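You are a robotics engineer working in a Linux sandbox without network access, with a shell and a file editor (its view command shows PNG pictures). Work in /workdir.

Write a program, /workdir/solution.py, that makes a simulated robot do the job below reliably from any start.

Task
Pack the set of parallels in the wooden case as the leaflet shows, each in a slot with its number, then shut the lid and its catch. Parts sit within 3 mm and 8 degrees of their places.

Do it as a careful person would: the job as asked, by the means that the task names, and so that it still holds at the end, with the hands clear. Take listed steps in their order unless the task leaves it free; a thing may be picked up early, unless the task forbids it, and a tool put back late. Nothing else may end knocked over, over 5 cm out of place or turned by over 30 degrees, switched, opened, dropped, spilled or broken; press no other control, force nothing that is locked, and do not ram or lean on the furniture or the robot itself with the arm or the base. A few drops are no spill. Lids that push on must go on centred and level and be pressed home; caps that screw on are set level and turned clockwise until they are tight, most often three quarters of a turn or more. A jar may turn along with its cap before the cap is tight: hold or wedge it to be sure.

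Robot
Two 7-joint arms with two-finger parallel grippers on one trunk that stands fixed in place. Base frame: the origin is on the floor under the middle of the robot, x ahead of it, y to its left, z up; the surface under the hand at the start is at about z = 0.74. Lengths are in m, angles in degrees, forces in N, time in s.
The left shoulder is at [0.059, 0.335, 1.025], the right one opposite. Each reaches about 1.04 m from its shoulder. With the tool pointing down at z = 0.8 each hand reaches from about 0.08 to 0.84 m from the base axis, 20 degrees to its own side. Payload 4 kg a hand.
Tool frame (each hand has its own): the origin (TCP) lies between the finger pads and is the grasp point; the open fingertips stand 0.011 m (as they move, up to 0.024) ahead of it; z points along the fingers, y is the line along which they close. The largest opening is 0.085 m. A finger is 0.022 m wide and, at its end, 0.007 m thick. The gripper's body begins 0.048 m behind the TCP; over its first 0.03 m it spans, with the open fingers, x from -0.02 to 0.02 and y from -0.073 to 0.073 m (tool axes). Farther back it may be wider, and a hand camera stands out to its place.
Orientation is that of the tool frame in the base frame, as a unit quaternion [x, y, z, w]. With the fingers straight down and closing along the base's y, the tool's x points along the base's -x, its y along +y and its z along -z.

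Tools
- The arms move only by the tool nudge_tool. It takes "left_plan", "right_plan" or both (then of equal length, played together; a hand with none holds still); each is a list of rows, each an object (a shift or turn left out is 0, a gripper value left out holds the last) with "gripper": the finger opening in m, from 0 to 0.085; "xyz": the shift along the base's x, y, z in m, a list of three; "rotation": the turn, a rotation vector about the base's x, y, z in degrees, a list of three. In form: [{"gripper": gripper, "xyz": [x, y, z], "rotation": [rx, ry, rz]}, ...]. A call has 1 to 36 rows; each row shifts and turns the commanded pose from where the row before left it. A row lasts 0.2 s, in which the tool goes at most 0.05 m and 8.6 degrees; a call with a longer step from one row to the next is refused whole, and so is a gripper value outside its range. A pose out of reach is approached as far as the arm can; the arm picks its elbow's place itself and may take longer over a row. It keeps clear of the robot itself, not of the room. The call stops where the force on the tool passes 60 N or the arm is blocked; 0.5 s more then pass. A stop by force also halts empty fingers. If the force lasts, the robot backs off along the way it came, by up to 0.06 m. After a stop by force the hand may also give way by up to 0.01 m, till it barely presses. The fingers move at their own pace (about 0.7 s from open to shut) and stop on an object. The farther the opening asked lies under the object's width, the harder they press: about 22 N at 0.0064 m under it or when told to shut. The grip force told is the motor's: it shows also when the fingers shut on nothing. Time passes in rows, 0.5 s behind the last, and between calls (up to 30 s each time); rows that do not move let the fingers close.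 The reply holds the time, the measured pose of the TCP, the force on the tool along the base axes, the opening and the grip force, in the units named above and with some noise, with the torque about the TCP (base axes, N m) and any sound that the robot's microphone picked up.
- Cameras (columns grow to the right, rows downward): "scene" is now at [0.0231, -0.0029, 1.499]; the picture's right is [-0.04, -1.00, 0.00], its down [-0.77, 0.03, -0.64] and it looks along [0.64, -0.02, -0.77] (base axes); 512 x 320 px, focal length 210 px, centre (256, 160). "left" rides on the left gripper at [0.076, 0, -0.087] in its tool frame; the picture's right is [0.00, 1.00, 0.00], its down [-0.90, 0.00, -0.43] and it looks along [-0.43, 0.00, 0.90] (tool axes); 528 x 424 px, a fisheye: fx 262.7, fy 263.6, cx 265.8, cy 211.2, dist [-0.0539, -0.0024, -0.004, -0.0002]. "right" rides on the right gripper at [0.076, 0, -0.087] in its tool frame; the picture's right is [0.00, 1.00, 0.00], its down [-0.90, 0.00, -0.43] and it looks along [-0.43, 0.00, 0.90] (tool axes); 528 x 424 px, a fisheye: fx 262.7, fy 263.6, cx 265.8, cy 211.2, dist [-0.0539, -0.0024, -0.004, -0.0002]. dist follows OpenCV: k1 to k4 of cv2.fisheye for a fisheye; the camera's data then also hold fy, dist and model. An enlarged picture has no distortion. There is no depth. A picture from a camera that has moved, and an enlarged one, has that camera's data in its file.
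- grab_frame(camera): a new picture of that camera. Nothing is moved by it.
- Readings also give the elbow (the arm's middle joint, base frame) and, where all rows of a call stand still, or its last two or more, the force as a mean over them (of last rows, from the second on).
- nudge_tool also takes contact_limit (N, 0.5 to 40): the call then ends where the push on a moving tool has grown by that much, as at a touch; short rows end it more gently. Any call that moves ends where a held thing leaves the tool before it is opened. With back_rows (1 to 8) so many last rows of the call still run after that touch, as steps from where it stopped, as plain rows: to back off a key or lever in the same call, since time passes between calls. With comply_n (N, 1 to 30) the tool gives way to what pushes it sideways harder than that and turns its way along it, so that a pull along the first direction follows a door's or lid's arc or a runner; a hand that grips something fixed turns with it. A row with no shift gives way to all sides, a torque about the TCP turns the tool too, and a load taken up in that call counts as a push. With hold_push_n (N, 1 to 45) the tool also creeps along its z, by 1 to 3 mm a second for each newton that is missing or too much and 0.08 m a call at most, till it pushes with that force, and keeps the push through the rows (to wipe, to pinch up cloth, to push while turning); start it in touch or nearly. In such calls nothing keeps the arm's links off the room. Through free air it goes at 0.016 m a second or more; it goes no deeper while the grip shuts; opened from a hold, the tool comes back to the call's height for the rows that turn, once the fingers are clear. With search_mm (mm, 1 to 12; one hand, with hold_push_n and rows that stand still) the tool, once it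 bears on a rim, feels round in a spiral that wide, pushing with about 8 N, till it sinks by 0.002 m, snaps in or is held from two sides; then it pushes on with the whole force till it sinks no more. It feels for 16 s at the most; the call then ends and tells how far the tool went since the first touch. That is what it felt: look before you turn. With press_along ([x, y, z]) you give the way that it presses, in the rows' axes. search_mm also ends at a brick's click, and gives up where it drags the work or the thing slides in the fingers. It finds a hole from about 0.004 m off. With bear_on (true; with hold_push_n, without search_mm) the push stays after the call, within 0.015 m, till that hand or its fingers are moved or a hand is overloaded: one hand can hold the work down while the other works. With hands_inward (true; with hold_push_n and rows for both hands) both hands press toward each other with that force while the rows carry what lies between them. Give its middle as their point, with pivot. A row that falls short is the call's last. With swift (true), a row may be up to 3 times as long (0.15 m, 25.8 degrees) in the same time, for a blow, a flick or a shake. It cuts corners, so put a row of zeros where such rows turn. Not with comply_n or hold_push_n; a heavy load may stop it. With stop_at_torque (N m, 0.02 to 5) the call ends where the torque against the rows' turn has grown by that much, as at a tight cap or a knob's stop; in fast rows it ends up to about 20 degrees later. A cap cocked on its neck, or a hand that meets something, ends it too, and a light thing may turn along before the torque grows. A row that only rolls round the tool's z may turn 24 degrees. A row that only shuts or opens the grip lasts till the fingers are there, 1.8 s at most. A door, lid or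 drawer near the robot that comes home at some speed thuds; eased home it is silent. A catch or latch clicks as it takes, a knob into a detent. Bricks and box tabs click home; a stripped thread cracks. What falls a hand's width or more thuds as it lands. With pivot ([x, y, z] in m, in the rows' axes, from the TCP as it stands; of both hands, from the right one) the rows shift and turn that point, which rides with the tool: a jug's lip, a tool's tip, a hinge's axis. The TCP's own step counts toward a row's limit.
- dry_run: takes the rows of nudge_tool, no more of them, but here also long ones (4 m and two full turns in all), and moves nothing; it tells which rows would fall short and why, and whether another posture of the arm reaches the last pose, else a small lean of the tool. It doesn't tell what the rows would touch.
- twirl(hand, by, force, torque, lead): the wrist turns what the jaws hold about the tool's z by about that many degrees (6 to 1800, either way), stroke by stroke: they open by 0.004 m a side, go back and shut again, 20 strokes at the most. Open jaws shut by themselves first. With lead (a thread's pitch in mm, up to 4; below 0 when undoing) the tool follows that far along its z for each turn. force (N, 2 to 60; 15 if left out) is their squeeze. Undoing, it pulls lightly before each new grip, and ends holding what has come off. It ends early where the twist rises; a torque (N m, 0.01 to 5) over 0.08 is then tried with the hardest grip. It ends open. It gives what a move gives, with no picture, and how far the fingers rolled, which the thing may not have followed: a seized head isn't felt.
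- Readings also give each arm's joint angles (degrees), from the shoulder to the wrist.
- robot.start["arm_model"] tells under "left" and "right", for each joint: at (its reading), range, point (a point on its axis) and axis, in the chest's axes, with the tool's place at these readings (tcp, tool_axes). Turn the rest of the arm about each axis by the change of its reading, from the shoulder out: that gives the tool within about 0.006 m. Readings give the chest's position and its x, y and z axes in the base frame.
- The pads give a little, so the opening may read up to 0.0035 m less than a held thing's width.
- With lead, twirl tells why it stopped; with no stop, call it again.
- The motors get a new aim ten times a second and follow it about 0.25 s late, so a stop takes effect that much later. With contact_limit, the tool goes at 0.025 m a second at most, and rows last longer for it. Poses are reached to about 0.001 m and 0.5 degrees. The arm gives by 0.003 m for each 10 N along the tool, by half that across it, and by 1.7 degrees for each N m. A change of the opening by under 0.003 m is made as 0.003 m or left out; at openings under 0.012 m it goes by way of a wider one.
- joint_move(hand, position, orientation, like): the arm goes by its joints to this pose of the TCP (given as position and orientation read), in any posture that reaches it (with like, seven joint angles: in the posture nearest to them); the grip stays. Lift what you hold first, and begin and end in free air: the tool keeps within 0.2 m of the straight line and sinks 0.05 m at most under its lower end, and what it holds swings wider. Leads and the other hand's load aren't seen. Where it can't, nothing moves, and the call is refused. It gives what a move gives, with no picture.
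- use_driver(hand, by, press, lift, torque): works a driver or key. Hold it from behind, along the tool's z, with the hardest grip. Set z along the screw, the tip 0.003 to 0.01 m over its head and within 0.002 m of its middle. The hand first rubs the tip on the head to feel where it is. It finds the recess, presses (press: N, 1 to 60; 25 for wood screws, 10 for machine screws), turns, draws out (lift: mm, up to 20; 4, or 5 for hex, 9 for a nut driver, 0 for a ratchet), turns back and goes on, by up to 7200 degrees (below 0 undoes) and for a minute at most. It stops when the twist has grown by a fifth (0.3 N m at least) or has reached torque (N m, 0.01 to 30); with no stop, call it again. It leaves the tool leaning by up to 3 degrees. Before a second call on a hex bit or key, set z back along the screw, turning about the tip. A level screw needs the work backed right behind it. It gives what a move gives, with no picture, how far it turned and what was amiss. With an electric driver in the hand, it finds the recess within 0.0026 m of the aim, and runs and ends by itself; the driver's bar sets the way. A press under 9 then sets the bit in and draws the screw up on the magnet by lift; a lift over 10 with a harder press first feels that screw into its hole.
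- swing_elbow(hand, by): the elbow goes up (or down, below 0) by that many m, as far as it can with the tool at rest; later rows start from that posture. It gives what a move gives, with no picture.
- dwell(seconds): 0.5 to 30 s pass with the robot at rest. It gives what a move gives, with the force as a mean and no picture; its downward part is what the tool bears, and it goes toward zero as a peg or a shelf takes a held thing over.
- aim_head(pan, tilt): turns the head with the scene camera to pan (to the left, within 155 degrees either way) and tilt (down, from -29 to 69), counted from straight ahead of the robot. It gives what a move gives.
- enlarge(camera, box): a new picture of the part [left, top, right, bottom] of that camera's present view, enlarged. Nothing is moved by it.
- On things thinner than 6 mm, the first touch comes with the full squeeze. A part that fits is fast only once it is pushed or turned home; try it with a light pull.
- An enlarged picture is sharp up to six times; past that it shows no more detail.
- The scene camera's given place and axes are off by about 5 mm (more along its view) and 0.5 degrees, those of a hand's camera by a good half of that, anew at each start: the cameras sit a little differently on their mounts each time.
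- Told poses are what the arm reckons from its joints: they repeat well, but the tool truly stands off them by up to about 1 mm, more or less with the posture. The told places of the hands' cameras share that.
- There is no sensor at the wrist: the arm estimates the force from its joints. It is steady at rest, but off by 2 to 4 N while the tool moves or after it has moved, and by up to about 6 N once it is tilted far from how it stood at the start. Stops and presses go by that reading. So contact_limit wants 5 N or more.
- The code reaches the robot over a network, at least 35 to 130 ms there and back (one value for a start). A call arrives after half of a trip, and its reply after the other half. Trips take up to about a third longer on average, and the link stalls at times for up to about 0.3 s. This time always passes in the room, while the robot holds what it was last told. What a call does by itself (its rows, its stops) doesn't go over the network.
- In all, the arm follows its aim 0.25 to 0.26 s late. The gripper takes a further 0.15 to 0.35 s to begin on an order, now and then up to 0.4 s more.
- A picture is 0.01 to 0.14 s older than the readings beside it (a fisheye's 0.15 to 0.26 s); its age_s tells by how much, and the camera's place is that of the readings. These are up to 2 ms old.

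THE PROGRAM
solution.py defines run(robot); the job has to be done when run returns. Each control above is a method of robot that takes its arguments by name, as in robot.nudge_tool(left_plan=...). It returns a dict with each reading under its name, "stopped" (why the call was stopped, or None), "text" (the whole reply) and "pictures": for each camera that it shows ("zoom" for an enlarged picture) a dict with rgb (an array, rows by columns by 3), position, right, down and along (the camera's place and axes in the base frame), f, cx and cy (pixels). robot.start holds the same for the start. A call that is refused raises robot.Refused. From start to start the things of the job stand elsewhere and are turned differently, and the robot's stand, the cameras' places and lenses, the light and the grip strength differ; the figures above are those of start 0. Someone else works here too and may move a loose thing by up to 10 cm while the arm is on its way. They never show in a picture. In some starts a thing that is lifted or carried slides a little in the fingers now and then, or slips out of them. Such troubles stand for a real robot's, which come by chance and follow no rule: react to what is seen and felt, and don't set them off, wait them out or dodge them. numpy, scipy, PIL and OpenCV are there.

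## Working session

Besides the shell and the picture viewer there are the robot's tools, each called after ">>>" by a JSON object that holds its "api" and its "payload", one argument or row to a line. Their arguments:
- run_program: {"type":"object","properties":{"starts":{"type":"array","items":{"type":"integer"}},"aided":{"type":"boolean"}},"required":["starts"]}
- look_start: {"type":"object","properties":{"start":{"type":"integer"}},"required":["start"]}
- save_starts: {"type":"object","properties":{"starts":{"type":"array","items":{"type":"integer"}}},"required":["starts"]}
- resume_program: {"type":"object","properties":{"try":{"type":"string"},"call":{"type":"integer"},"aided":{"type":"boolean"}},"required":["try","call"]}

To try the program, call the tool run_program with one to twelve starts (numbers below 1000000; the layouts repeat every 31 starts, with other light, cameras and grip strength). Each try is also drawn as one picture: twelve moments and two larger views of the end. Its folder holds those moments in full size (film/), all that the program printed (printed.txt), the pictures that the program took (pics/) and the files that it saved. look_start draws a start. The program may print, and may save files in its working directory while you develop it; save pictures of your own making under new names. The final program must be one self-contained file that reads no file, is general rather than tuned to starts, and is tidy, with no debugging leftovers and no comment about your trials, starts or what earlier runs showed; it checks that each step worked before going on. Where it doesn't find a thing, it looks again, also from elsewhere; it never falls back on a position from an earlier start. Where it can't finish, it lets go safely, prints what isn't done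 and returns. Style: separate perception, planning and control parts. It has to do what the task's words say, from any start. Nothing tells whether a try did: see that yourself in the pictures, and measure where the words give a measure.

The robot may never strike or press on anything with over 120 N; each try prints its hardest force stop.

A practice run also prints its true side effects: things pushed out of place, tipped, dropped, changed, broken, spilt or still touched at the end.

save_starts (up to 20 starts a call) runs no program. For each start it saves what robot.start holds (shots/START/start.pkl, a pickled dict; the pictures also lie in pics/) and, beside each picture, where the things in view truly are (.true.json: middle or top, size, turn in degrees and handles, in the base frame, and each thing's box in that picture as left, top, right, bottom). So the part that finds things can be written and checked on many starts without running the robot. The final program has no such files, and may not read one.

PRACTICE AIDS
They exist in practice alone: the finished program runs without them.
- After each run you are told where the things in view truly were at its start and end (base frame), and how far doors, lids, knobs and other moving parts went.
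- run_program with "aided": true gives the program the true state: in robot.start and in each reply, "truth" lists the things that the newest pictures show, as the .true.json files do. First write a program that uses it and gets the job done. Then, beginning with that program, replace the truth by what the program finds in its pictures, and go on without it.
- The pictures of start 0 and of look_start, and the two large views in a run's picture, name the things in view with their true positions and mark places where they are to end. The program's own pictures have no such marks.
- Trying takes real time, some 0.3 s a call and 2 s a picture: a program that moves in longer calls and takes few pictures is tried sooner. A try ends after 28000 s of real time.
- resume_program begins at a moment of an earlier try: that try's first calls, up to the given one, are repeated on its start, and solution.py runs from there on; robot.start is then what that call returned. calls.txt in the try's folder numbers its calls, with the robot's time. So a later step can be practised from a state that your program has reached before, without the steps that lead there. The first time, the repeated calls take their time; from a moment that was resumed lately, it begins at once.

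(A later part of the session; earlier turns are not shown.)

```bash
cd /workdir && cat src/24_plan_case.py src/30_arm.py src/40_survey.py
```

```text
# ---- the lid, the catch and the place of the case -------------------------------------
HASP_GAP = HASP_WIDTH + 16 * MM     # how far the fingers open around the hasp


def pinch_on_hasp(case, side, lid, lean):
    """The tool with its pads on the hasp's edges, and its wrist leaning toward the hinge."""
    axes = case.R @ turn([-lean, 0.0, 0.0]) @ turn(side * np.pi / 2 * UP) @ FINGERS_DOWN
    point = hasp_frame(case, lid, min(HASP_OPEN + (LID_OPEN - lid) / 2, HASP_STOP))([0.0, -28 * MM, 0.0])
    return Frame(point - (tip_reach(HASP_WIDTH) - 9 * MM) * axes[:, 2], axes)


def path_cost(reach, tools, opening, boxes_along):
    """A cost for a path of tool frames; infinite where it is out of reach or not clear."""
    poses = np.array([reach.pose(tool) for tool in tools])
    slack, balls = reach.slack(poses).min(), hand_balls(opening)
    if slack < 0:
        return np.inf
    room = min(reach.clearance(pose, balls, boxes)[0] for pose, boxes in zip(poses, boxes_along))
    return np.exp(-slack / 0.4) + np.exp(-room / (4 * MM)) if room > 0 else np.inf


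def plan_lid(reaches, bench):
    """An arm and the tool frames by which it lowers the lid by its hasp; or None.

    The lid turns farther than a hand can turn with it, so the hasp pivots between the pads.
    """
    fixed, plans = bench.boxes(lid=False), []
    angles = np.r_[np.linspace(LID_OPEN, 8 * DEG, 25), np.linspace(7, -1, 26) * DEG]
    for reach, side, first, last in itertools.product(
            reaches, (-1, 1), np.arange(-50, 71, 10) * DEG, np.arange(-50, 21, 10) * DEG):
        if last <= first:
            states = np.c_[angles, last + (first - last) * angles / LID_OPEN]
            some = states[[0, 5, 10, 15, 20, 25, 47]]
            cost = path_cost(reach, [pinch_on_hasp(bench.case, side, *state) for state in some], HASP_GAP,
                             (fixed + lid_boxes(bench.case, angle)[:-1] for angle, _ in some))
            plans.append((cost + 0.2 * (first ** 2 + last ** 2) + 0.1 * (last - first), reach, side, states))
    cost, reach, side, states = min(plans, key=lambda plan: plan[0])
    tools = [pinch_on_hasp(bench.case, side, *state) for state in states]
    log(plan=('lid', round(cost, 2), reach.shoulder[1], [round(np.arctan2(-t.R[:, 2] @ bench.case.R[:, 1], -t.R[2, 2]) / DEG) for t in tools[::50]]))
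    return None if np.isinf(cost) else (reach, tools)


def finger_on_hasp(case, axes, hasp):
    """The shut fingers with an edge of their tips on the outside of the hasp."""
    edge = hasp_frame(case, 0.0, hasp)([0.0, -24 * MM, 2 * MM])
    inward = axes[:, 0] * np.sign(axes[:, 0] @ case.R[:, 1])
    return Frame(edge - FINGER_WIDTH / 2 * inward - tip_reach(0.0) * axes[:, 2], axes)


def plan_catch(reaches, bench):
    """An arm and the tool frames by which it folds the hasp down and presses it home; or None."""
    boxes, plans = bench.boxes(lid=False) + lid_boxes(bench.case, 0.0)[:-1], []
    for reach, side, tilt, lean in itertools.product(
            reaches, (-1, 1), np.arange(-40, 41, 10) * DEG, np.array([3, 8, 20]) * DEG):
        axes = bench.case.R @ turn([lean, 0.0, 0.0]) @ turn([0.0, tilt, 0.0]) @ turn(side * np.pi / 2 * UP) @ FINGERS_DOWN
        tools = [finger_on_hasp(bench.case, axes, hasp * DEG) for hasp in range(110, -11, -10)]
        cost = path_cost(reach, tools[:-1:11] + tools[6:7], 0.0, itertools.repeat(boxes))
        plans.append((cost + tilt ** 2 + lean, reach, tools))
    cost, reach, tools = min(plans, key=lambda plan: plan[0])
    log(plan=('catch', round(cost, 2), reach.shoulder[1], (bench.case.R.T @ tools[0].R[:, 2]).round(2)))
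    return None if np.isinf(cost) else (reach, tools)


def is_workable(reaches, bench):
    """Whether the arms reach all that is left to do at the case where it stands."""
    packed = replace(bench, parts=[])
    return (all(go_straight(reaches, bench, PARALLELS[size]) for size in SIZES[-1:] + SIZES[:-1])
            and plan_lid(reaches, packed) is not None and plan_catch(reaches, packed) is not None)


def plan_case_shifts(reaches, bench):
    """Shifts of the case, one after the other, that bring it within easy reach; maybe none."""
    things = bench.fixtures() + [part.box() for part in bench.loose()]
    foot = case_box(bench.case).points(0.015)
    shell = np.vstack([foot, lid_boxes(bench.case, LID_OPEN)[2].points(0.015)])
    least = min([12 * MM] + [box.distance(shell).min() for box in things])

    def is_clear(legs):
        stops = np.cumsum([0 * UP] + legs, axis=0)
        swept = np.concatenate([shell + np.linspace(a, b, 8)[:, None] for a, b in zip(stops, stops[1:])])
        return (min(box.distance(swept).min() for box in things) >= least
                and bench.top.distance(foot + stops[-1]).max() < 0)

    shifts = [np.array([-x, y, 0.0]) for x in np.arange(0, 0.25, 0.025) for y in np.arange(-2, 3) * 0.025]
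    for spare, shift in itertools.product((20 * MM, 0.0), sorted(shifts, key=np.linalg.norm)):
        ways = [[shift]] + [[shift * [share, 1, 0], shift * [1 - share, 0, 0]] for share in (0.6, 0.3, 0)]
        legs = next(filter(is_clear, ways), None) if shift.any() else []
        if legs is not None and is_workable(reaches, bench.with_case_at(bench.case.shifted(shift + [spare, 0, 0]))):
            return legs
    return []


def plan_drag(reaches, bench, shift):
    """The move that shifts the case with the seated oilstone for a handle, or None."""
    stone, grips, moves = bench.packed(STONE)[0], top_grips(STONE), []
    later = bench.with_case_at(bench.case.shifted(shift))
    for reach in reaches:
        for grip, (cost, start) in zip(grips, takings(reach, bench, stone, grips)):
            goal = start.shifted(shift)
            cost += rate(reach, [goal @ grip.tool], np.outer([0, LIFT], UP), hand_balls(grip.opening),
                         later.boxes(without=later.packed(STONE)[0]))[0]
            moves.append(Move(reach, stone, grip, start, goal, stone.seat, cost + grip.cost))
    return cheapest(moves)


# ======================================================================================
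# Control
# ======================================================================================
class Arm:
    """One arm with its gripper and camera."""

    def __init__(self, robot, hand):
        self.robot, self.hand, self.reading = robot, hand, robot.start
        model = robot.start['arm_model'][hand]
        chest = Frame(np.array(robot.start['chest position']), np.array(robot.start['chest axes']).T)
        self.reach = Reach(chest(model['point'][1]))
        self.side = np.sign(self.reach.shoulder[1])
        self.roll_sign = np.sign(np.dot(model['axis'][6], model['tool_axes'][2]))
        self.load = None                # the part in the fingers, in the tool's frame
        self.way_out = np.zeros(3)      # the shift that frees it from where it was taken
        self.clicks = 0
        self.opening = float(self.read('grip_width'))
        self.aim = self.measured_pose()
        self.mount, self.tint = Frame(np.zeros(3)), bench_tint(robot.start['pictures'][hand]['rgb'])
        self.first_view = self.view(robot.start['pictures'][hand])

    def read(self, name):
        return np.array(self.reading[f'{self.hand}_{name}'])

    @property
    def tool(self):
        return Frame(self.read('position'), Rotation.from_quat(self.read('orientation')).as_matrix())

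    def measured_pose(self):
        roll = self.roll_sign * self.read('joint angles')[6] * DEG
        return frame_pose(self.tool, self.reach.outward(self.tool.p) - roll)

    def balls(self):
        points = np.zeros((0, 3)) if self.load is None else self.load.box().points(15 * MM)
        return np.vstack([hand_balls(self.opening), np.c_[points, np.zeros(len(points))]])

    # ---- moving ----
    def play(self, poses, opening=None, **options):
        """Runs one row for each pose; tells whether it got to the end without a stop."""
        for first in range(0, len(poses), 36):
            part = np.vstack([self.aim, poses[first:first + 36]])
            axes = Rotation.from_matrix(pose_axes(part))
            turns = (axes[1:] * axes[:-1].inv()).as_rotvec(degrees=True)
            rows = [{'xyz': shift.tolist(), 'rotation': spin.tolist()}
                    for shift, spin in zip(np.diff(part[:, :3], axis=0), turns)]
            if opening is not None and first == 0:
                self.opening = rows[0]['gripper'] = float(opening)
            self.reading = self.robot.nudge_tool(**{f'{self.hand}_plan': rows}, **options)
            log(reply=self.reading, arm=self)
            self.clicks += 'click' in self.reading['text']
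            stopped = self.reading['stopped'] or 'out of reach' in self.reading['text']
            self.aim = frame_pose(self.tool, self.measured_pose()[3]) if stopped else part[-1]
            self.feel_load()
            if stopped:
                return False
        return True

    def feel_load(self):
        if self.load is not None and self.read('grip_width') < self.opening - 2.5 * MM:
            kind, self.load = self.load.kind, None
            raise Lost(kind, self.tool.p, 'slipped out of the fingers')

    def rows_through(self, poses, speed):
        """Row poses along straight lines through the poses, eased at every corner."""
        rows, start = [], self.aim
        for goal in poses:
            d = goal - start
            count = max(np.linalg.norm(d[:3]) / (0.2 * speed),
                        (abs(d[3]) + np.linalg.norm(d[4:])) / (8 * DEG))
            count = int(np.ceil(count)) + 1
            pace = np.minimum(np.minimum(np.arange(count), np.arange(count)[::-1]) + 1, 2.0)
            rows.extend(start + np.cumsum(pace)[:, None] / pace.sum() * d)
            start = goal
        return rows

    def follow(self, poses, speed=0.2, opening=None, rest=0, **options):
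        rows = self.rows_through(poses, speed)
        return self.play(np.array(rows + rows[-1:] * rest), opening, **options)

    def steer(self, frames, speed=0.05, **options):
        """Takes the tool through nearby frames, making up for how far it lags behind its aim."""
        lag = self.aim - frame_pose(self.tool, self.aim[3])
        return self.follow([frame_pose(f, self.aim[3]) + lag for f in frames], speed, **options)

    def sweep(self, frames, **options):
        """Takes the tool along a curve without halting, one row to a frame."""
        lag = self.aim - frame_pose(self.tool, self.aim[3])
        return self.play(np.array([frame_pose(f, self.aim[3]) + lag for f in frames + frames[-1:]]), **options)

    def shift(self, by, speed=0.08, **options):
        return self.follow([self.aim + np.r_[by, 0, 0, 0]], speed, **options)

    def travel(self, goal, boxes, opening=None, rest=0, **care):
        """Goes to a pose through free air, first drawing out what it has just taken."""
        start, self.way_out = self.aim + np.r_[self.way_out, 0, 0, 0], np.zeros(3)
        balls = self.balls() if opening is None else np.vstack([self.balls(), hand_balls(opening)])
        route = find_route(self.reach, start, goal, balls, boxes, **care)
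        if pose_distance(self.aim, start) > 0:
            self.follow([start], 0.08)
        self.raise_elbow()
        if not self.follow(route, 0.2 if self.load is None else 0.15, opening, rest):
            raise Trouble(f'the {self.hand} arm was stopped on its way')
        self.raise_elbow()

    def raise_elbow(self):
        poses = self.aim[None]
        sag = self.reach.joints(poses, pose_axes(poses))[0][0, 2] - self.read('elbow')[2]
        if sag > 0.03:
            self.reading = self.robot.swing_elbow(hand=self.hand, by=float(sag))
            log('  elbow', self.hand, sag)
            self.feel_load()

    def is_twisted(self):
        """Whether the shoulder or the wrist is turned back to front, which leaves little range."""
        angles = self.read('joint angles')
        return abs(angles[0]) > 90 or abs(angles[4]) > 150 or angles[5] < 0

    def untwist(self):
        if self.is_twisted() and self.load is None:
            like = [0, 20, 0, 85, 0, 75, float(self.read('joint angles')[6])]
            self.reading = self.robot.joint_move(hand=self.hand, position=self.tool.p.tolist(),
                                                 orientation=self.read('orientation').tolist(), like=like)
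            log('UNTWIST', self.reading['text'])
            self.aim = self.measured_pose()

    # ---- gripping ----
    def pinch(self, width):
        """Shuts the fingers, and tells whether they hold something of that width."""
        self.play(np.array([self.aim] * 2), 0.0)
        self.opening = float(self.read('grip_width'))
        log('  pinch', self.opening, self.read('wrist_force'))
        return abs(self.opening - width) < 2 * MM

    def release(self, opening):
        self.load = None
        self.play(np.array([self.aim] * 2), opening)

    # ---- looking ----
    def view(self, picture):
        """A view of a picture just taken, its camera's place reckoned from this arm's tool."""
        axes = np.array([picture['right'], picture['down'], picture['along']]).T @ CAMERA_AXES.T
        log(picture=picture, arm=self)
        return View({**picture, 'position': self.tool.p + axes @ CAMERA_PLACE}, self.mount, self.tint,
                    finger_boxes(self.tool, self.opening))

    def look(self):
        return self.view(self.robot.grab_frame(camera=self.hand)['pictures'][self.hand])

    def zoom(self, points):
        """An enlarged picture of the points."""
        camera = self.tool @ Frame(CAMERA_PLACE, CAMERA_AXES) @ self.mount
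        pixels = self.first_view.pixels(camera.local(points))
        size = np.array(self.first_view.rgb.shape[1::-1])
        low, high = np.clip(pixels.min(axis=0), 0, size), np.clip(pixels.max(axis=0), 0, size)
        half = np.clip((high - low).max() / 2 + 4, 70, size.min() / 2 - 1)
        middle = np.clip((low + high) / 2, half, size - half)
        box = [int(v) for v in np.r_[middle - half, middle + half]]
        return self.view(self.robot.enlarge(camera=self.hand, box=box)['pictures']['zoom'])


class Scout:
    """Moves the hands' cameras about to find out where things are."""

    def __init__(self, robot):
        self.arms = [Arm(robot, 'left'), Arm(robot, 'right')]
        self.reaches = [arm.reach for arm in self.arms]
        self.bench = None

    # ---- sharing the room ----
    def other(self, arm):
        return self.arms[1 - self.arms.index(arm)]

    def boxes_for(self, arm):
        """All that an arm must keep clear of, the other arm with its load too."""
        other = self.other(arm)
        load = [] if other.load is None else [other.load.kind.box(other.tool @ other.load.frame)]
        return self.bench.boxes() + other.reach.boxes(other.tool, other.opening) + load

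    def rest(self, arm):
        pose = np.array([0.42, 0.48 * arm.side, TABLE_Z + 0.33, 0.0, 0.0, 0.0])
        if pose_distance(arm.aim, pose) > 0.02:
            arm.travel(pose, self.boxes_for(arm))
        arm.untwist()

    def use(self, arm):
        """Takes the other arm out of this one's way."""
        self.rest(self.other(arm))
        if arm.is_twisted() and arm.load is None:
            self.rest(arm)
        return arm

    def arm_of(self, reach):
        return self.use(self.arms[self.reaches.index(reach)])

    def nearest_arm(self, point):
        return min(self.arms, key=lambda arm: abs(point[1] - arm.reach.shoulder[1]))

    def overlook(self, arm, x, y):
        """The pose that puts a hand's camera high over a place of the bench."""
        eye = np.array([x, y, TABLE_Z + 0.45])
        pose = np.r_[eye, 0.0, 20 * DEG * heading(arm.reach.outward(eye))[:2]]
        pose[:3] -= pose_axes(pose)[0] @ CAMERA_PLACE
        return pose

    def close_views(self, arm, points, eyes, yaws=None):
        """Up to four enlarged pictures of the points, each from another place."""
        boxes, tried = self.bench.boxes(), []
        for pose in vantages(arm.reach, arm.aim, points, eyes, arm.balls(), boxes,
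                             self.bench.lid_boxes(), yaws):
            eye = pose_frame(pose)(CAMERA_PLACE)
            if all(np.linalg.norm((eye - other)[:2]) > 0.055 for other in tried):
                tried.append(eye)
                self.use(arm).travel(pose, boxes, rest=2)
                yield arm.zoom(points)
            if len(tried) == 4:
                return

    # ---- the first look round ----
    def survey(self):
        views = [arm.first_view for arm in self.arms]
        for arm in self.arms:
            arm.follow([np.r_[arm.aim[:2], TABLE_Z + 0.4, arm.aim[3:]]])
            arm.untwist()
            arm.follow([self.overlook(arm, 0.65, 0.33 * arm.side)], rest=1)
            views.append(arm.look())
        left = self.arms[0]
        for x, y in ((0.68, 0.03), (0.76, 0.1), (0.6, 0.0)):
            left.follow([self.overlook(left, x, y)], rest=1)
            views.append(left.look())
            case = find_case(views[-1])
            if case is not None:
                break
        else:
            raise Trouble('the case was not found')
        self.bench = lay_out(views, case)
        for view in self.wide_views(case.p) if len(self.bench.racks) < 2 else ():
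            views.append(view)
            self.bench = lay_out(views, case)
            if len(self.bench.racks) > 1:
                break
        for arm in self.arms:
            self.calibrate(arm)
        self.read_racks()
        for kind in (STONE, BOTTLE):
            self.search(kind, views=views)

    def calibrate(self, arm):
        """Finds how a hand's camera sits on its mount, by the case as seen from two sides."""
        views, cases = [], []
        for side in (1, -1, 1, -1):
            case = self.bench.case
            points, eyes = case(1.15 * ARROWS[[0, 7, 24, 31]]), eyes_over(case.p, 0.2)
            yaws = arm.reach.outward(case.p) + side * np.arange(70, 111, 20) * DEG
            view = next(self.close_views(arm, points, eyes, yaws), None)
            if view is not None:
                _, rough = match_case(view, case, 0.16, np.arange(-2, 3) * DEG, MM)
                views.append(view)
                cases.append(refine_case(view, rough, rough.p, [], calibrated=False))
            if view is None or cases[-1] is None:
                self.find_case_again(arm)
                views, cases = [], []
            if len(views) == 2:
                arm.mount, case = fit_mount(views, cases)
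                log('CAL', arm.hand, arm.mount.p / MM, Rotation.from_matrix(arm.mount.R).as_rotvec(degrees=True), case.p, case.yaw / DEG)
                return self.bench.place_case(case)
        raise Trouble('the case could not be seen closely')

    def read_racks(self):
        """Notes the parallels that stand in the racks."""
        found = []
        for rack in self.bench.racks:
            top, best = rack.shifted(20 * MM * UP), []
            points = Box(top, np.array([0.13, 0.055, 0.0])).points()
            for view in self.close_views(self.nearest_arm(rack.p), points, eyes_over(top.p, 0.24)):
                best = max(best, find_parallels(view, rack), key=len)
                if len(best) == len(SIZES):
                    break
            found += best
        self.bench.parts += name_parallels(found)
        log('RACK', [(p.kind.name[:2], (p.frame.p[:2] / MM).round().tolist()) for p in self.bench.parts])

    # ---- looking again ----
    def find_case_again(self, arm):
        last = self.bench.case.p
        for shift in (0, 0, 0), (0.06, 0.06, 0), (-0.06, -0.06, 0):
            self.use(arm).travel(self.overlook(arm, *(last + shift)[:2]), self.bench.boxes(), rest=2)
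            case = find_case(arm.look())
            log('CASE AGAIN', show(case and self.bench.case.inverse() @ case))
            if case is not None:
                return self.bench.place_case(case)
        raise Trouble('the case was not found again')

    def wide_views(self, near):
        """Pictures from high over the bench, the first of them near a point."""
        places = [np.array([x, y]) for x in (0.55, 0.75) for y in (-0.3, -0.1, 0.1, 0.3)]
        for place in sorted(places, key=lambda place: np.linalg.norm(place - near[:2])):
            arm = self.use(self.nearest_arm(place))
            arm.travel(self.overlook(arm, *place), self.bench.boxes(), rest=2)
            yield arm.look()

    def likely_places(self, kind, near, views):
        """Points near which a part may be: where it was lost, and where its colour shows."""
        bench = self.bench
        if near is not None:
            yield near
        screens = bench.screens() + ([] if kind in (STONE, BOTTLE) else [case_box(bench.case).grown(5 * MM)])
        for some in itertools.chain([views], ([view] for view in self.wide_views(bench.case.p if near is None else near))):
            spots = [spot for view in some for spot in sightings(view, kind, bench.top, screens)]
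            log('SPOTS', kind.name, [(p[:2].round(3).tolist(), round(a * 1e6)) for p, a in spots])
            yield from (point for point, _ in sorted(spots, key=lambda spot: -spot[1])[:2])
        yield from bench.case(rectangle(*INSERT_HALF / 2))

    def search(self, kind, near=None, views=()):
        """Finds a part of a kind that is not where it was last seen, and notes it."""
        known, tried = self.bench.count(kind), []
        for point in self.likely_places(kind, near, views):
            if all(np.linalg.norm((point - other)[:2]) > 0.03 for other in tried):
                tried.append(point)
                leads = [part.box().frame.p for part in self.examine(kind, point)]
                for lead in [lead for lead in leads if np.linalg.norm((lead - point)[:2]) > 0.045][:1]:
                    self.examine(kind, lead)
                if self.bench.count(kind) > known:
                    return
        raise Trouble(f'the {kind.name} was not found')

    def views_around(self, point):
        """Enlarged pictures of a place on the bench from several sides."""
        point, arm, views = np.r_[point[:2], INSERT_Z], self.nearest_arm(point), []
        for arm in (arm, self.other(arm)):
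            if len(views) < 3:
                views += self.close_views(arm, point + rectangle(0.09, 0.09), eyes_around(point, 0.2))
        return views

    def examine(self, kind, point):
        """Notes the parts that have turned up or moved near a point, and returns them."""
        bench, views = self.bench, self.views_around(point)
        if len(views) < 2:
            return []
        moved = seem_moved(views, bench)
        strays = [part for part in bench.loose() if part.astray and part not in moved
                  and part.kind is kind and np.linalg.norm((part.box().frame.p - point)[:2]) < 10 * MM]
        for part in moved + strays:
            bench.take(part)
        count = len(bench.parts)
        bottle = find_bottle(views, point, bench.screens()) if kind is BOTTLE else None
        if bottle is not None:
            bench.note(BOTTLE, bottle)
        for part in iter(partial(find_block, views, bench), None):
            bench.note(part.kind, part.frame)
        found = bench.parts[count:]
        bench.parts += [part for part in moved if part.kind in bench.missing() and not any(
            new.kind is part.kind and new.box().distance(part.frame.p) < 0.03 for new in found)]
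        log('FOUND', kind.name, 'near', point[:2], len(views), 'moved', [p.kind.name[:2] for p in moved], found=found)
        return sorted(found + moved, key=lambda part: part.kind is not kind)
```

```bash
cd /workdir && cat src/50_pack.py src/60_close.py
```

```text
def way_in(kind, goal):
    """The frames by which a part enters its seat: over it, one bottom corner in, and level."""
    corner = np.array([kind.size[0] / 2, 0.0, -kind.height])

    def stage(inset, depth, rise):
        tilted = Frame(np.zeros(3)).turned([0.0, rise * MM / kind.size[0], 0.0], corner)
        return goal @ tilted.shifted([-inset * MM, 0.0, RECESS_DEPTH - depth * MM])

    if kind.is_round:
        return [stage(0, depth, 0) for depth in (-2.5, 2, 3, 3.5)]
    depth, push = (5, 2.2) if kind is STONE else (3.5, 1.2)
    return [stage(4, -2.5, 4 + depth), stage(4, depth, 4 + depth), stage(-push, depth, 4 + depth),
            stage(-1.2, 3.5, 0)]


class Packer(Scout):
    """Brings the parts into the case."""

    def grasp(self, arm, move, in_air=False):
        """Looks at a part closely, and takes it between the fingers; the way to draw it out."""
        bench, grip, kind = self.bench, move.grip, move.part.kind
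        out = ways_out([move.start @ grip.tool], [LIFT])[0, 0]
        arm.travel(arm.reach.pose(move.start.shifted(out) @ grip.tool), self.boxes_for(arm), grip.opening, rest=2)
        view = arm.zoom(kind.box(move.start).grown(9 * MM).points())
        if in_air:
            giver = self.other(arm)
            screens, freedom = finger_boxes(giver.tool, giver.opening), leeway(1.5, 1.5, 1.5, 1.5, 1.5, 1.5)
        else:
            bench.take(move.part)
            screens, freedom = bench.screens(), leeway(2, 1.5, 0.3, 0, 0.1, 1)
        frame, clear = fit_part([view], kind, move.start, freedom, screens)
        log('TAKE', kind.name, arm.hand, show(move.start.inverse() @ frame), round(clear, 2), 'cost', round(move.cost, 2), 'grip', show(grip.tool)[:3])
        if clear < 0.3:
            raise Lost(kind, move.start.p, 'is not where it was')
        if not in_air:
            frame.p[2] = move.start.p[2]
        tool = frame @ grip.tool
        reached = arm.steer([tool.shifted(2 * out / 3), tool], contact_limit=12, rest=1)
        held = grip.tool.inverse()
        held = held.shifted(((arm.tool.inverse() @ frame).p - held.p) * [1, 0, 1])
        if not (reached and arm.pinch(grip.width)):
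            arm.release(grip.opening)
            arm.shift(out)
            raise Lost(kind, frame.p, 'did not come between the fingers')
        arm.load = Part(kind, held)
        return out

    def carry(self, arm, tool, rest=2):
        """Takes the tool with its load to a frame, low over the bench and away from its edges."""
        bench = self.bench
        hazard = partial(bench.hazard, scatter=30 * MM) if arm.load.kind.is_round else bench.hazard
        arm.travel(arm.reach.pose(tool), bench.boxes(), rest=rest, hazard=hazard, gates=bench.gates())

    def hand_over(self, giver, move):
        """Holds a part out, and lets the other arm take it; returns that arm."""
        taker, onward = self.other(giver), move.onward
        self.carry(giver, move.goal @ move.grip.tool)
        start = giver.tool @ giver.load.frame @ move.goal.inverse() @ onward.start
        try:
            self.grasp(taker, replace(onward, start=start), in_air=True)
        except Lost as trouble:
            giver.follow([giver.aim])
            raise Trouble(trouble)
        giver.release(move.grip.opening)
        giver.shift(-40 * MM * giver.tool.R[:, 2])
        return self.use(taker)

    def measure_case(self, arm, points, screens=()):
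        """Looks at the case around some points; the view, and whether the case was there."""
        bench, middle = self.bench, points.mean(axis=0)
        ahead = (2 * middle + arm.tool(CAMERA_PLACE)) / 3
        marks = ARROWS[np.argsort(np.linalg.norm((bench.case(ARROWS) - ahead)[:, :2], axis=1))[:9]]
        view = arm.zoom(np.vstack([points, bench.case(marks + 8 * MM * unit(marks - marks.mean(axis=0)))]))
        case = refine_case(view, bench.case, middle, bench.screens() + list(screens))
        log('  case', show(case and bench.case.inverse() @ case))
        if case is not None:
            bench.place_case(case)
        return view, case is not None

    def watch(self, arm):
        """Measures the held part and the case under it; the part's frame in the tool's."""
        kind, frame = arm.load.kind, arm.tool @ arm.load.frame
        box = kind.box(frame).grown(2 * MM)
        view, found = self.measure_case(arm, box.grown(4 * MM).points(), [box])
        return arm.tool.inverse() @ fit_held(view, kind, frame), found

    def insert(self, arm, held, goal):
        """Lowers the held part into its seat, and tells whether it went all the way."""
        over, *rest = [stage @ held.inverse() for stage in way_in(arm.load.kind, goal)]
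        for tools, limit in (([over], 12), ([over], 12), (rest, 20)):
            free = arm.steer(tools, 0.02, rest=1, contact_limit=limit)
            log('  stage', free, show(held.inverse() @ tools[-1].inverse() @ arm.tool @ held), arm.read('wrist_force'))
            if not free:
                arm.shift(HOVER * UP)
                raise Trouble(f'the {arm.load.kind.name} met something over its place')
        arm.shift(-13 * MM * UP, 0.02, rest=1, contact_limit=15)
        log('  seat', show(goal.inverse() @ arm.tool @ held), arm.read('wrist_force'))
        return goal.local(arm.tool(held.p))[2] < 2.6 * MM

    def hold_at_door(self, arm, seat):
        """Brings the held part near a seat and measures both; the seat's frame in the case's."""
        bench, kind, grip = self.bench, arm.load.kind, Grip(arm.load.frame.inverse(), arm.opening)
        for _ in range(3):
            cost, goal = placings(arm.reach, bench, arm.load, bench.case @ kind.seat(seat), [grip])[0]
            if np.isinf(cost):
                raise Trouble(f'the place of the {kind.name} is out of reach')
            place = bench.case.inverse() @ goal
            self.carry(arm, goal.shifted(door_shift(bench.case, goal)) @ grip.tool)
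            held, found = self.watch(arm)
            if found:
                return place, held
            self.find_case_again(self.other(arm))
            self.use(arm)
        raise Trouble(f'the place of the {kind.name} could not be seen')

    def deliver(self, arm, seat):
        """Puts the held part into one of its seats, and looks whether it sits there.

        A block that has one end on the rim stands safely there, and is later taken anew.
        """
        bench, kind, grip = self.bench, arm.load.kind, Grip(arm.load.frame.inverse(), arm.opening)
        place, held = self.hold_at_door(arm, seat)
        for _ in range(3):
            arm.steer([(bench.case @ place).shifted(HOVER * UP) @ held.inverse()], rest=2, contact_limit=12)
            held, _ = self.watch(arm)
            if self.insert(arm, held, bench.case @ place) or not kind.is_round:
                break
            arm.shift(10 * MM * UP)
        else:
            raise Trouble(f'the {kind.name} does not go into its place')
        arm.shift(1.5 * MM * UP)
        log(probe='held')
        arm.release(grip.opening)
        log(probe='open')
        arm.shift(25 * MM * UP)
        log(probe='up')
        bench.parts.append(Part(kind, bench.case @ kind.seat(seat), seat))
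        self.inspect(arm, bench.parts[-1])

    def inspect(self, arm, part):
        """Makes sure, by a look from the side, that a packed part sits in its seat."""
        bench, kind, frame = self.bench, part.kind, None
        for side in (1, -1), (-1, 1):
            points = part.box().grown(6 * MM).points()
            eyes = eyes_around(part.frame.p, 0.15, np.outer(side, part.frame.R[:, 1]))
            for pose in vantages(arm.reach, arm.aim, points, eyes, arm.balls(), bench.boxes(), bench.lid_boxes()):
                arm.travel(pose, bench.boxes(), rest=2)
                view, found = self.measure_case(arm, points)
                frame = find_at_seat(view, kind, part.frame, bench.screens(without=part)) if found else None
                if frame is part.frame:
                    return
                if not found:
                    self.find_case_again(arm)
                break
        bench.take(part)
        if frame is None:
            raise Lost(kind, part.frame.p, 'is not in its place')
        bench.parts.append(Part(kind, frame, astray=True))
        raise Trouble(f'the {kind.name} rests on the rim of its place')

    def set_down(self, arm, goals):
        """Puts the held part on the bench, at the first of some frames that the arm reaches."""
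        bench, kind, grip = self.bench, arm.load.kind, Grip(arm.load.frame.inverse(), arm.opening)
        for goal in goals:
            cost, goal = placings(arm.reach, bench, arm.load, goal, [grip])[0]
            if np.isfinite(cost):
                self.carry(self.use(arm), goal.shifted(LIFT * UP) @ grip.tool, rest=0)
                arm.steer([goal.shifted(-MM * UP) @ grip.tool], rest=1, contact_limit=8)
                arm.release(grip.opening)
                arm.shift(LIFT * UP)
                if goal.R[2, 2] < 0.999:
                    raise Lost(kind, goal.p, 'was laid down')
                return bench.note(kind, goal)
        raise Trouble(f'there is no place to put the {kind.name} down')

    def empty_hands(self):
        """Stands what a hand holds on the bench, or else lays it there."""
        for arm in self.arms:
            if arm.load is not None:
                kind, held = arm.load.kind, arm.load.frame
                hanging = Frame(arm.tool.p, FINGERS_DOWN @ held.R)
                laid = [spot.shifted(5 * MM * UP) for frame in (on_its_side(kind, hanging), hanging)
                        for spot in free_spots(self.bench, kind, frame)]
                self.set_down(arm, free_spots(self.bench, kind, Frame(arm.tool.p)) + laid)

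    def shove(self, arm, nudge):
        """Shifts a part that no hand can take; it has to be looked for afterwards."""
        arm.travel(arm.reach.pose(nudge.tool.shifted(LIFT * UP)), self.bench.boxes(), 0.0, rest=1)
        self.bench.take(nudge.part)
        if nudge.on_top:
            arm.steer([nudge.tool.shifted(-3 * MM * UP)], contact_limit=5)
            arm.shift(nudge.shift, 0.03, hold_push_n=8, press_along=(-UP).tolist())
            arm.aim = arm.measured_pose()
        elif arm.steer([nudge.tool], rest=1, contact_limit=6):
            arm.shift(nudge.shift, 0.03, contact_limit=8)
        gone = arm.tool.p - nudge.tool.p
        log('PUSH', 'drag' if nudge.on_top else 'behind', (nudge.shift / MM).round(), 'tool z', nudge.tool.R[:, 2].round(2), 'went', (gone / MM).round(), arm.read('wrist_force'))
        arm.shift(LIFT * UP)
        raise Lost(nudge.part.kind, nudge.part.box().frame.p + 0.8 * gone, 'had to be pushed')

    def move_one(self, kind):
        """Takes a loose part of a kind to its seat, or else to a better place on the bench."""
        bench, moves = self.bench, plan_next(self.reaches, self.bench, kind)
        if not moves:
            part = bench.loose(kind)[-1]
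            bench.take(part)
            raise Lost(kind, part.box().frame.p, 'is out of reach')
        busy = min(self.arms, key=lambda arm: np.linalg.norm(arm.aim[:2] - bench.case.p[:2]))
        move = max(moves, key=lambda move: move.reach is busy.reach)
        arm = self.arm_of(move.reach)
        if isinstance(move, Nudge):
            return self.shove(arm, move)
        arm.way_out = self.grasp(arm, move)
        if move.onward is not None:
            self.deliver(self.hand_over(arm, move), move.onward.seat)
        elif move.seat is not None:
            self.deliver(arm, move.seat)
        else:
            self.set_down(arm, [move.goal])

    def pack(self, kind):
        """Fills the seats of a kind, mending what goes wrong unless the same goes wrong too often."""
        bench, lost, troubles = self.bench, None, []
        for _ in range(30):
            if not bench.free_seats(kind):
                return
            if lost is None and max(map(troubles.count, troubles), default=0) >= 3:
                break
            try:
                self.empty_hands()
                last, lost = lost, None
                if last is not None:
                    self.search(last.kind, last.point)
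                elif bench.loose(kind):
                    self.move_one(kind)
                else:
                    self.search(kind)
            except Trouble as trouble:
                print(f'Trouble: {trouble}.')
                log('TROUBLE', trouble)
                troubles.append(str(trouble))
                lost = trouble if isinstance(trouble, Lost) else None
        raise Trouble(f'the {kind.name} could not be packed')


@contextmanager
def attempt():
    """Lets the work go on after a step that did not work."""
    try:
        yield
    except Trouble as trouble:
        print(f'Trouble: {trouble}.')
        log('TROUBLE', trouble)


class Job(Packer):
    """The whole job, with the work on the case itself."""

    def draw_case_near(self):
        """Slides the case toward the robot, by the seated oilstone, if it is hard to reach."""
        bench = self.bench
        legs = plan_case_shifts(self.reaches, bench)
        move = plan_drag(self.reaches, bench, sum(legs)) if legs else None
        log('DRAG', legs, move and move.cost)
        if move is None:
            return
        arm = self.arm_of(move.reach)
        self.grasp(arm, move)
        start, arm.load = arm.tool.p, None
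        for leg in legs:
            arm.shift(leg, 0.025, rest=1, contact_limit=30)
            log('  leg', arm.read('wrist_force'), arm.read('grip_width'))
        bench.parts.append(move.part)
        bench.place_case(bench.case.shifted((arm.tool.p - start) * [1, 1, 0]))
        arm.release(move.grip.opening)
        arm.shift(LIFT * UP)
        self.inspect(arm, move.part)

    def lower_lid(self):
        """Pinches the hasp by its edges, and eases the lid down by it."""
        bench, plan = self.bench, plan_lid(self.reaches, self.bench)
        if plan is None:
            raise Trouble('the lid is out of reach')
        arm, tools = self.arm_of(plan[0]), plan[1]
        back = -35 * MM * tools[0].R[:, 2]
        arm.travel(arm.reach.pose(tools[0].shifted(back)), bench.boxes(), HASP_GAP, rest=1)
        if not (arm.steer(tools[:1], rest=1, contact_limit=10) and arm.pinch(HASP_WIDTH)):
            arm.release(HASP_GAP)
            arm.shift(back)
            raise Trouble('the hasp did not come between the fingers')
        arm.sweep(tools[1:], contact_limit=20)
        log('  lid', show(tools[-1].inverse() @ arm.tool), arm.read('wrist_force'), arm.read('grip_width'))
        arm.release(HASP_GAP)
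        arm.shift(-35 * MM * arm.tool.R[:, 2])
        bench.lid = 0.0

    def shut_lid(self):
        bench = self.bench
        for _ in range(3):
            with attempt():
                self.lower_lid()
            if self.see_lid_shut():
                return
            self.find_case_again(self.nearest_arm(bench.case.p))
        raise Trouble('the lid could not be shut')

    def see_lid_shut(self):
        """Looks whether the lid lies on the case, and measures the case by it."""
        bench, top = self.bench, self.bench.case.shifted(LID_DEPTH * UP)
        bench.lid = LID_OPEN
        arm = min(self.arms, key=lambda arm: np.linalg.norm(arm.aim[:2] - top.p[:2]))
        for view in self.close_views(arm, top(1.1 * rectangle(*CASE_HALF)), eyes_over(top.p, 0.28)):
            case = refine_shut_case(view, bench.case)
            if case is not None:
                bench.lid = 0.0
                bench.place_case(case)
                return True
        return False

    def shut_catch(self):
        """Folds the hasp down with the fingertips, and presses it home till it clicks."""
        for _ in range(3):
            plan = plan_catch(self.reaches, self.bench)
            if plan is None:
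                raise Trouble('the catch is out of reach')
            arm, tools = self.arm_of(plan[0]), plan[1]
            arm.travel(arm.reach.pose(tools[0].shifted(20 * MM * UP)), self.bench.boxes(), 0.0, rest=1)
            clicks = arm.clicks
            arm.sweep(tools, contact_limit=15)
            log('  catch', show(tools[-1].inverse() @ arm.tool), arm.read('wrist_force'), arm.clicks - clicks)
            arm.shift(-20 * MM * self.bench.case.R[:, 1])
            arm.shift(80 * MM * UP)
            if arm.clicks > clicks:
                return
            self.see_lid_shut()
        raise Trouble('the catch did not click')

    def pack_tools(self):
        """Packs the oilstone and the oil bottle, and brings the case within reach."""
        if go_straight(self.reaches, self.bench, BOTTLE):
            with attempt():
                self.pack(BOTTLE)
        for _ in range(3):
            with attempt():
                self.pack(STONE)
                self.draw_case_near()
                return self.pack(BOTTLE)

    def pack_parallels(self):
        """Packs them from the tallest on; a part that can't be had waits till the others are gone."""
        for kind in [*PARALLELS.values(), *ALL_KINDS, *ALL_KINDS]:
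            with attempt():
                self.pack(kind)
        left = [kind.name for kind in ALL_KINDS if self.bench.free_seats(kind)]
        if left:
            raise Trouble(f'there is an empty place for: {", ".join(left)}')

    def stand_clear(self):
        self.empty_hands()
        for arm in self.arms:
            self.rest(arm)


def run(robot):
    job = Job(robot)
    log(job=job)
    steps = [('finding the case and the parts', job.survey),
             ('packing the oilstone and the oil bottle', job.pack_tools),
             ('packing the parts', job.pack_parallels),
             ('shutting the lid', job.shut_lid),
             ('shutting the catch', job.shut_catch)]
    try:
        while steps:
            steps[0][1]()
            steps.pop(0)
    except (Trouble, robot.Refused) as trouble:
        print(f'Stopped: {trouble}. Not done: {"; ".join(name for name, _ in steps)}.')
        log('STOPPED', trouble)
    try:
        if job.bench is not None:
            job.stand_clear()
    except (Trouble, robot.Refused) as trouble:
        print(f'The hands are not at rest: {trouble}.')
```

```bash
cd /workdir && cat /tmp/t33.py; cat dev/sim.py; cat dev/log.py; cat dev/build.sh; cat dev/rec.sh; cat dev/odd.py; ls shots | wc -l
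```

```text
exec(open('/workdir/dev/sim.py').read())
for s in map(int,sys.argv[1:]):
    b=bench_of(s); t=time.process_time(); legs=plan_case_shifts(REACHES,b); t=time.process_time()-t
    for leg in legs: b.place_case(b.case.shifted(leg))
    out=[]; costs=[]
    for size in SIZES:
        kind=PARALLELS[size]
        for _ in range(2):
            ms=plan_moves(REACHES,b,b.loose(kind),top_grips(kind))
            if not ms: ms=plan_moves(REACHES,b,b.loose(kind),all_top_grips(kind)); out.append('ALL')
            if not ms: out.append(f'FAIL{size}'); continue
            m=ms[0]; b.parts.remove(m.part); b.parts.append(Part(kind,b.case@kind.seat(m.seat),m.seat)); costs.append(m.cost)
    print(s,(sum(legs,0*UP)[:2]/MM).round(),f'{t:.0f}s max {max(costs):.1f}',*out,end=' | ',flush=True)
# offline planning on the known layouts
exec(open('/workdir/dev/lib.py').read())
sys.path.insert(0,'/workdir/dev'); from layouts import layout
import time
REACHES=[Reach([0.059,0.335,1.025]),Reach([0.059,-0.335,1.025])]
def bench_of(s):
    cx,cy,yaw,x0,yl,_=layout(s)
    case=Frame.level(cx,cy,INSERT_Z,yaw*DEG)@Frame(np.array([0,0.003,0]))
    top=Box.spanning(Frame(np.zeros(3)),[x0-0.09,yl-0.70,0],[x0+0.51,yl+0.26,2])
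    racks=[Frame.level(x0+0.112,y,TABLE_Z+0.015) for y in (yl,yl-0.54)]
    b=Bench(top,racks,[leaflet_box([x0+0.295,yl-0.085],[0,yl+0.26])],case)
    for y,order in ((yl,(26,18,38,22,34,46,30,42)),(yl-0.54,(22,30,18,42,26,38,46,34))):
        for k,size in enumerate(order): b.parts.append(Part(PARALLELS[size],Frame.level(x0+0.032*k,y,RACK_FLOOR_Z+size*MM,np.pi/2)))
    return b

import pickle, time
np.set_printoptions(precision=4, suppress=True, linewidth=200, legacy='1.25')
LOG = {'file': open('log.txt', 'w', buffering=1), 'n': -2, 'time': 0.0}


def show(frame):
    if frame is None: return None
    return np.r_[frame.p / MM, Rotation.from_matrix(frame.R).as_rotvec(degrees=True)].round(1).tolist()


def log(*words, picture=None, arm=None, reply=None, plan=None, job=None, **_):
    if job is not None: LOG['job'] = job
    if plan is not None and LOG.get('plans'): words = ('plan', plan)
    if reply is not None:
        LOG['time'] = reply['time_s']
        heard = [l for l in reply['text'].split('\n') if 'heard' in l]
        stop = reply['stopped'] and 'changed by as much' not in reply['stopped']
        if stop or heard or 'out of reach' in reply['text']:
            words = ('!!', arm.hand, reply['stopped'], heard, 'out of reach' in reply['text'] and 'OUT OF REACH', arm.read('joint angles'))
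    if picture is not None:
        LOG['n'] += 1
        meta = {k: v for k, v in picture.items() if k != 'rgb'}
        job = LOG.get('job'); b = job and job.bench
        state = b and dict(case=(b.case.p, b.case.R), top=(b.top.frame.p, b.top.half), racks=[(r.p, r.R) for r in b.racks], lid=b.lid, leaflets=[(l.frame.p, l.frame.R, l.half) for l in b.leaflets],
                           parts=[(p.kind.name, p.frame.p, p.frame.R, p.seat) for p in b.parts])
        load = arm.load and (arm.load.kind.name, arm.load.frame.p, arm.load.frame.R)
        if LOG['n'] > 0:
            pickle.dump((meta, arm.hand, (arm.tool.p, arm.tool.R), (arm.mount.p, arm.mount.R), arm.tint, arm.opening, state, load), open(f'v{LOG["n"]:03d}.pkl', 'wb'))
    if words:
        print(f'{LOG["time"]:6.1f} v{LOG["n"]:03d}', *words, file=LOG['file'])
#!/bin/bash
# build.sh [extra files...]: joins src/*.py (+ extras) into solution.py
cd /workdir; cat src/*.py "$@" > solution.py; python3 -m py_compile solution.py && wc -l solution.py
python3 dev/names.py
#!/bin/bash
# rec.sh RUN [width] [t0]: the recovery lines of the logs, short
for d in /workdir/runs/$1*; do echo "== ${d##*/}"; grep "DROP\|FOUND\|TROUBLE\|FAILED\|astray\|!!\|PUSH\|STOPPED\|UNTW" $d/log.txt | grep -v "was let fall\|had to be pushed" | sed 's/ mm parallel//; s/array//g; s/ near \[[^]]*\]//; s/moved \[\]//; s/ TRUE.*//; s/ case \[.*//; s/ play.*//; s/\.[0-9] v/ v/; s/-0\.0\b/0/g; s/\.0\b//g; s/,//g; s/  */ /g' | awk '$1>'${3:-60} | uniq -f2 | cut -c1-${2:-200}; done
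# odd.py runprefix : only the unusual lines of the logs
import sys,glob,re,ast
for d in sorted(glob.glob(f'/workdir/runs/{sys.argv[1]}*')):
    print('==',d.split('/')[-1]); take=''; prev=''
    for l in open(d+'/log.txt'):
        l=l.rstrip(); w=l.split(); odd=False
        v=[ast.literal_eval(x) for x in re.findall(r'\[[-0-9., e]*,[-0-9., e]*\]',l)]
        if w[2]=='TAKE': take=' '.join(w[:1]+w[3:6]); odd=max(map(abs,v[0][:2]))>6; first=True
        elif w[2]=='watch':
            odd='None' in l or max(map(abs,v[0][:3]))>1.5 or (first and (abs(v[1][0])>1.5 or abs(v[1][2]+0.7)>1.6 or float(w[-1])<0.5)); first=False
        elif w[2]=='seat': odd=v[0][2]>2.2
        elif w[2]=='lies': odd=max(map(abs,v[0][:3]))>1.6 and 'oil b' not in take
        elif w[2] in ('!!','TROUBLE','SKIP','NOTE'): odd=True
        if odd:
            if take!=prev: print('  <',take,'>'); prev=take
            print('  ',l[:int(sys.argv[2]) if len(sys.argv)>2 else 170])
35
```

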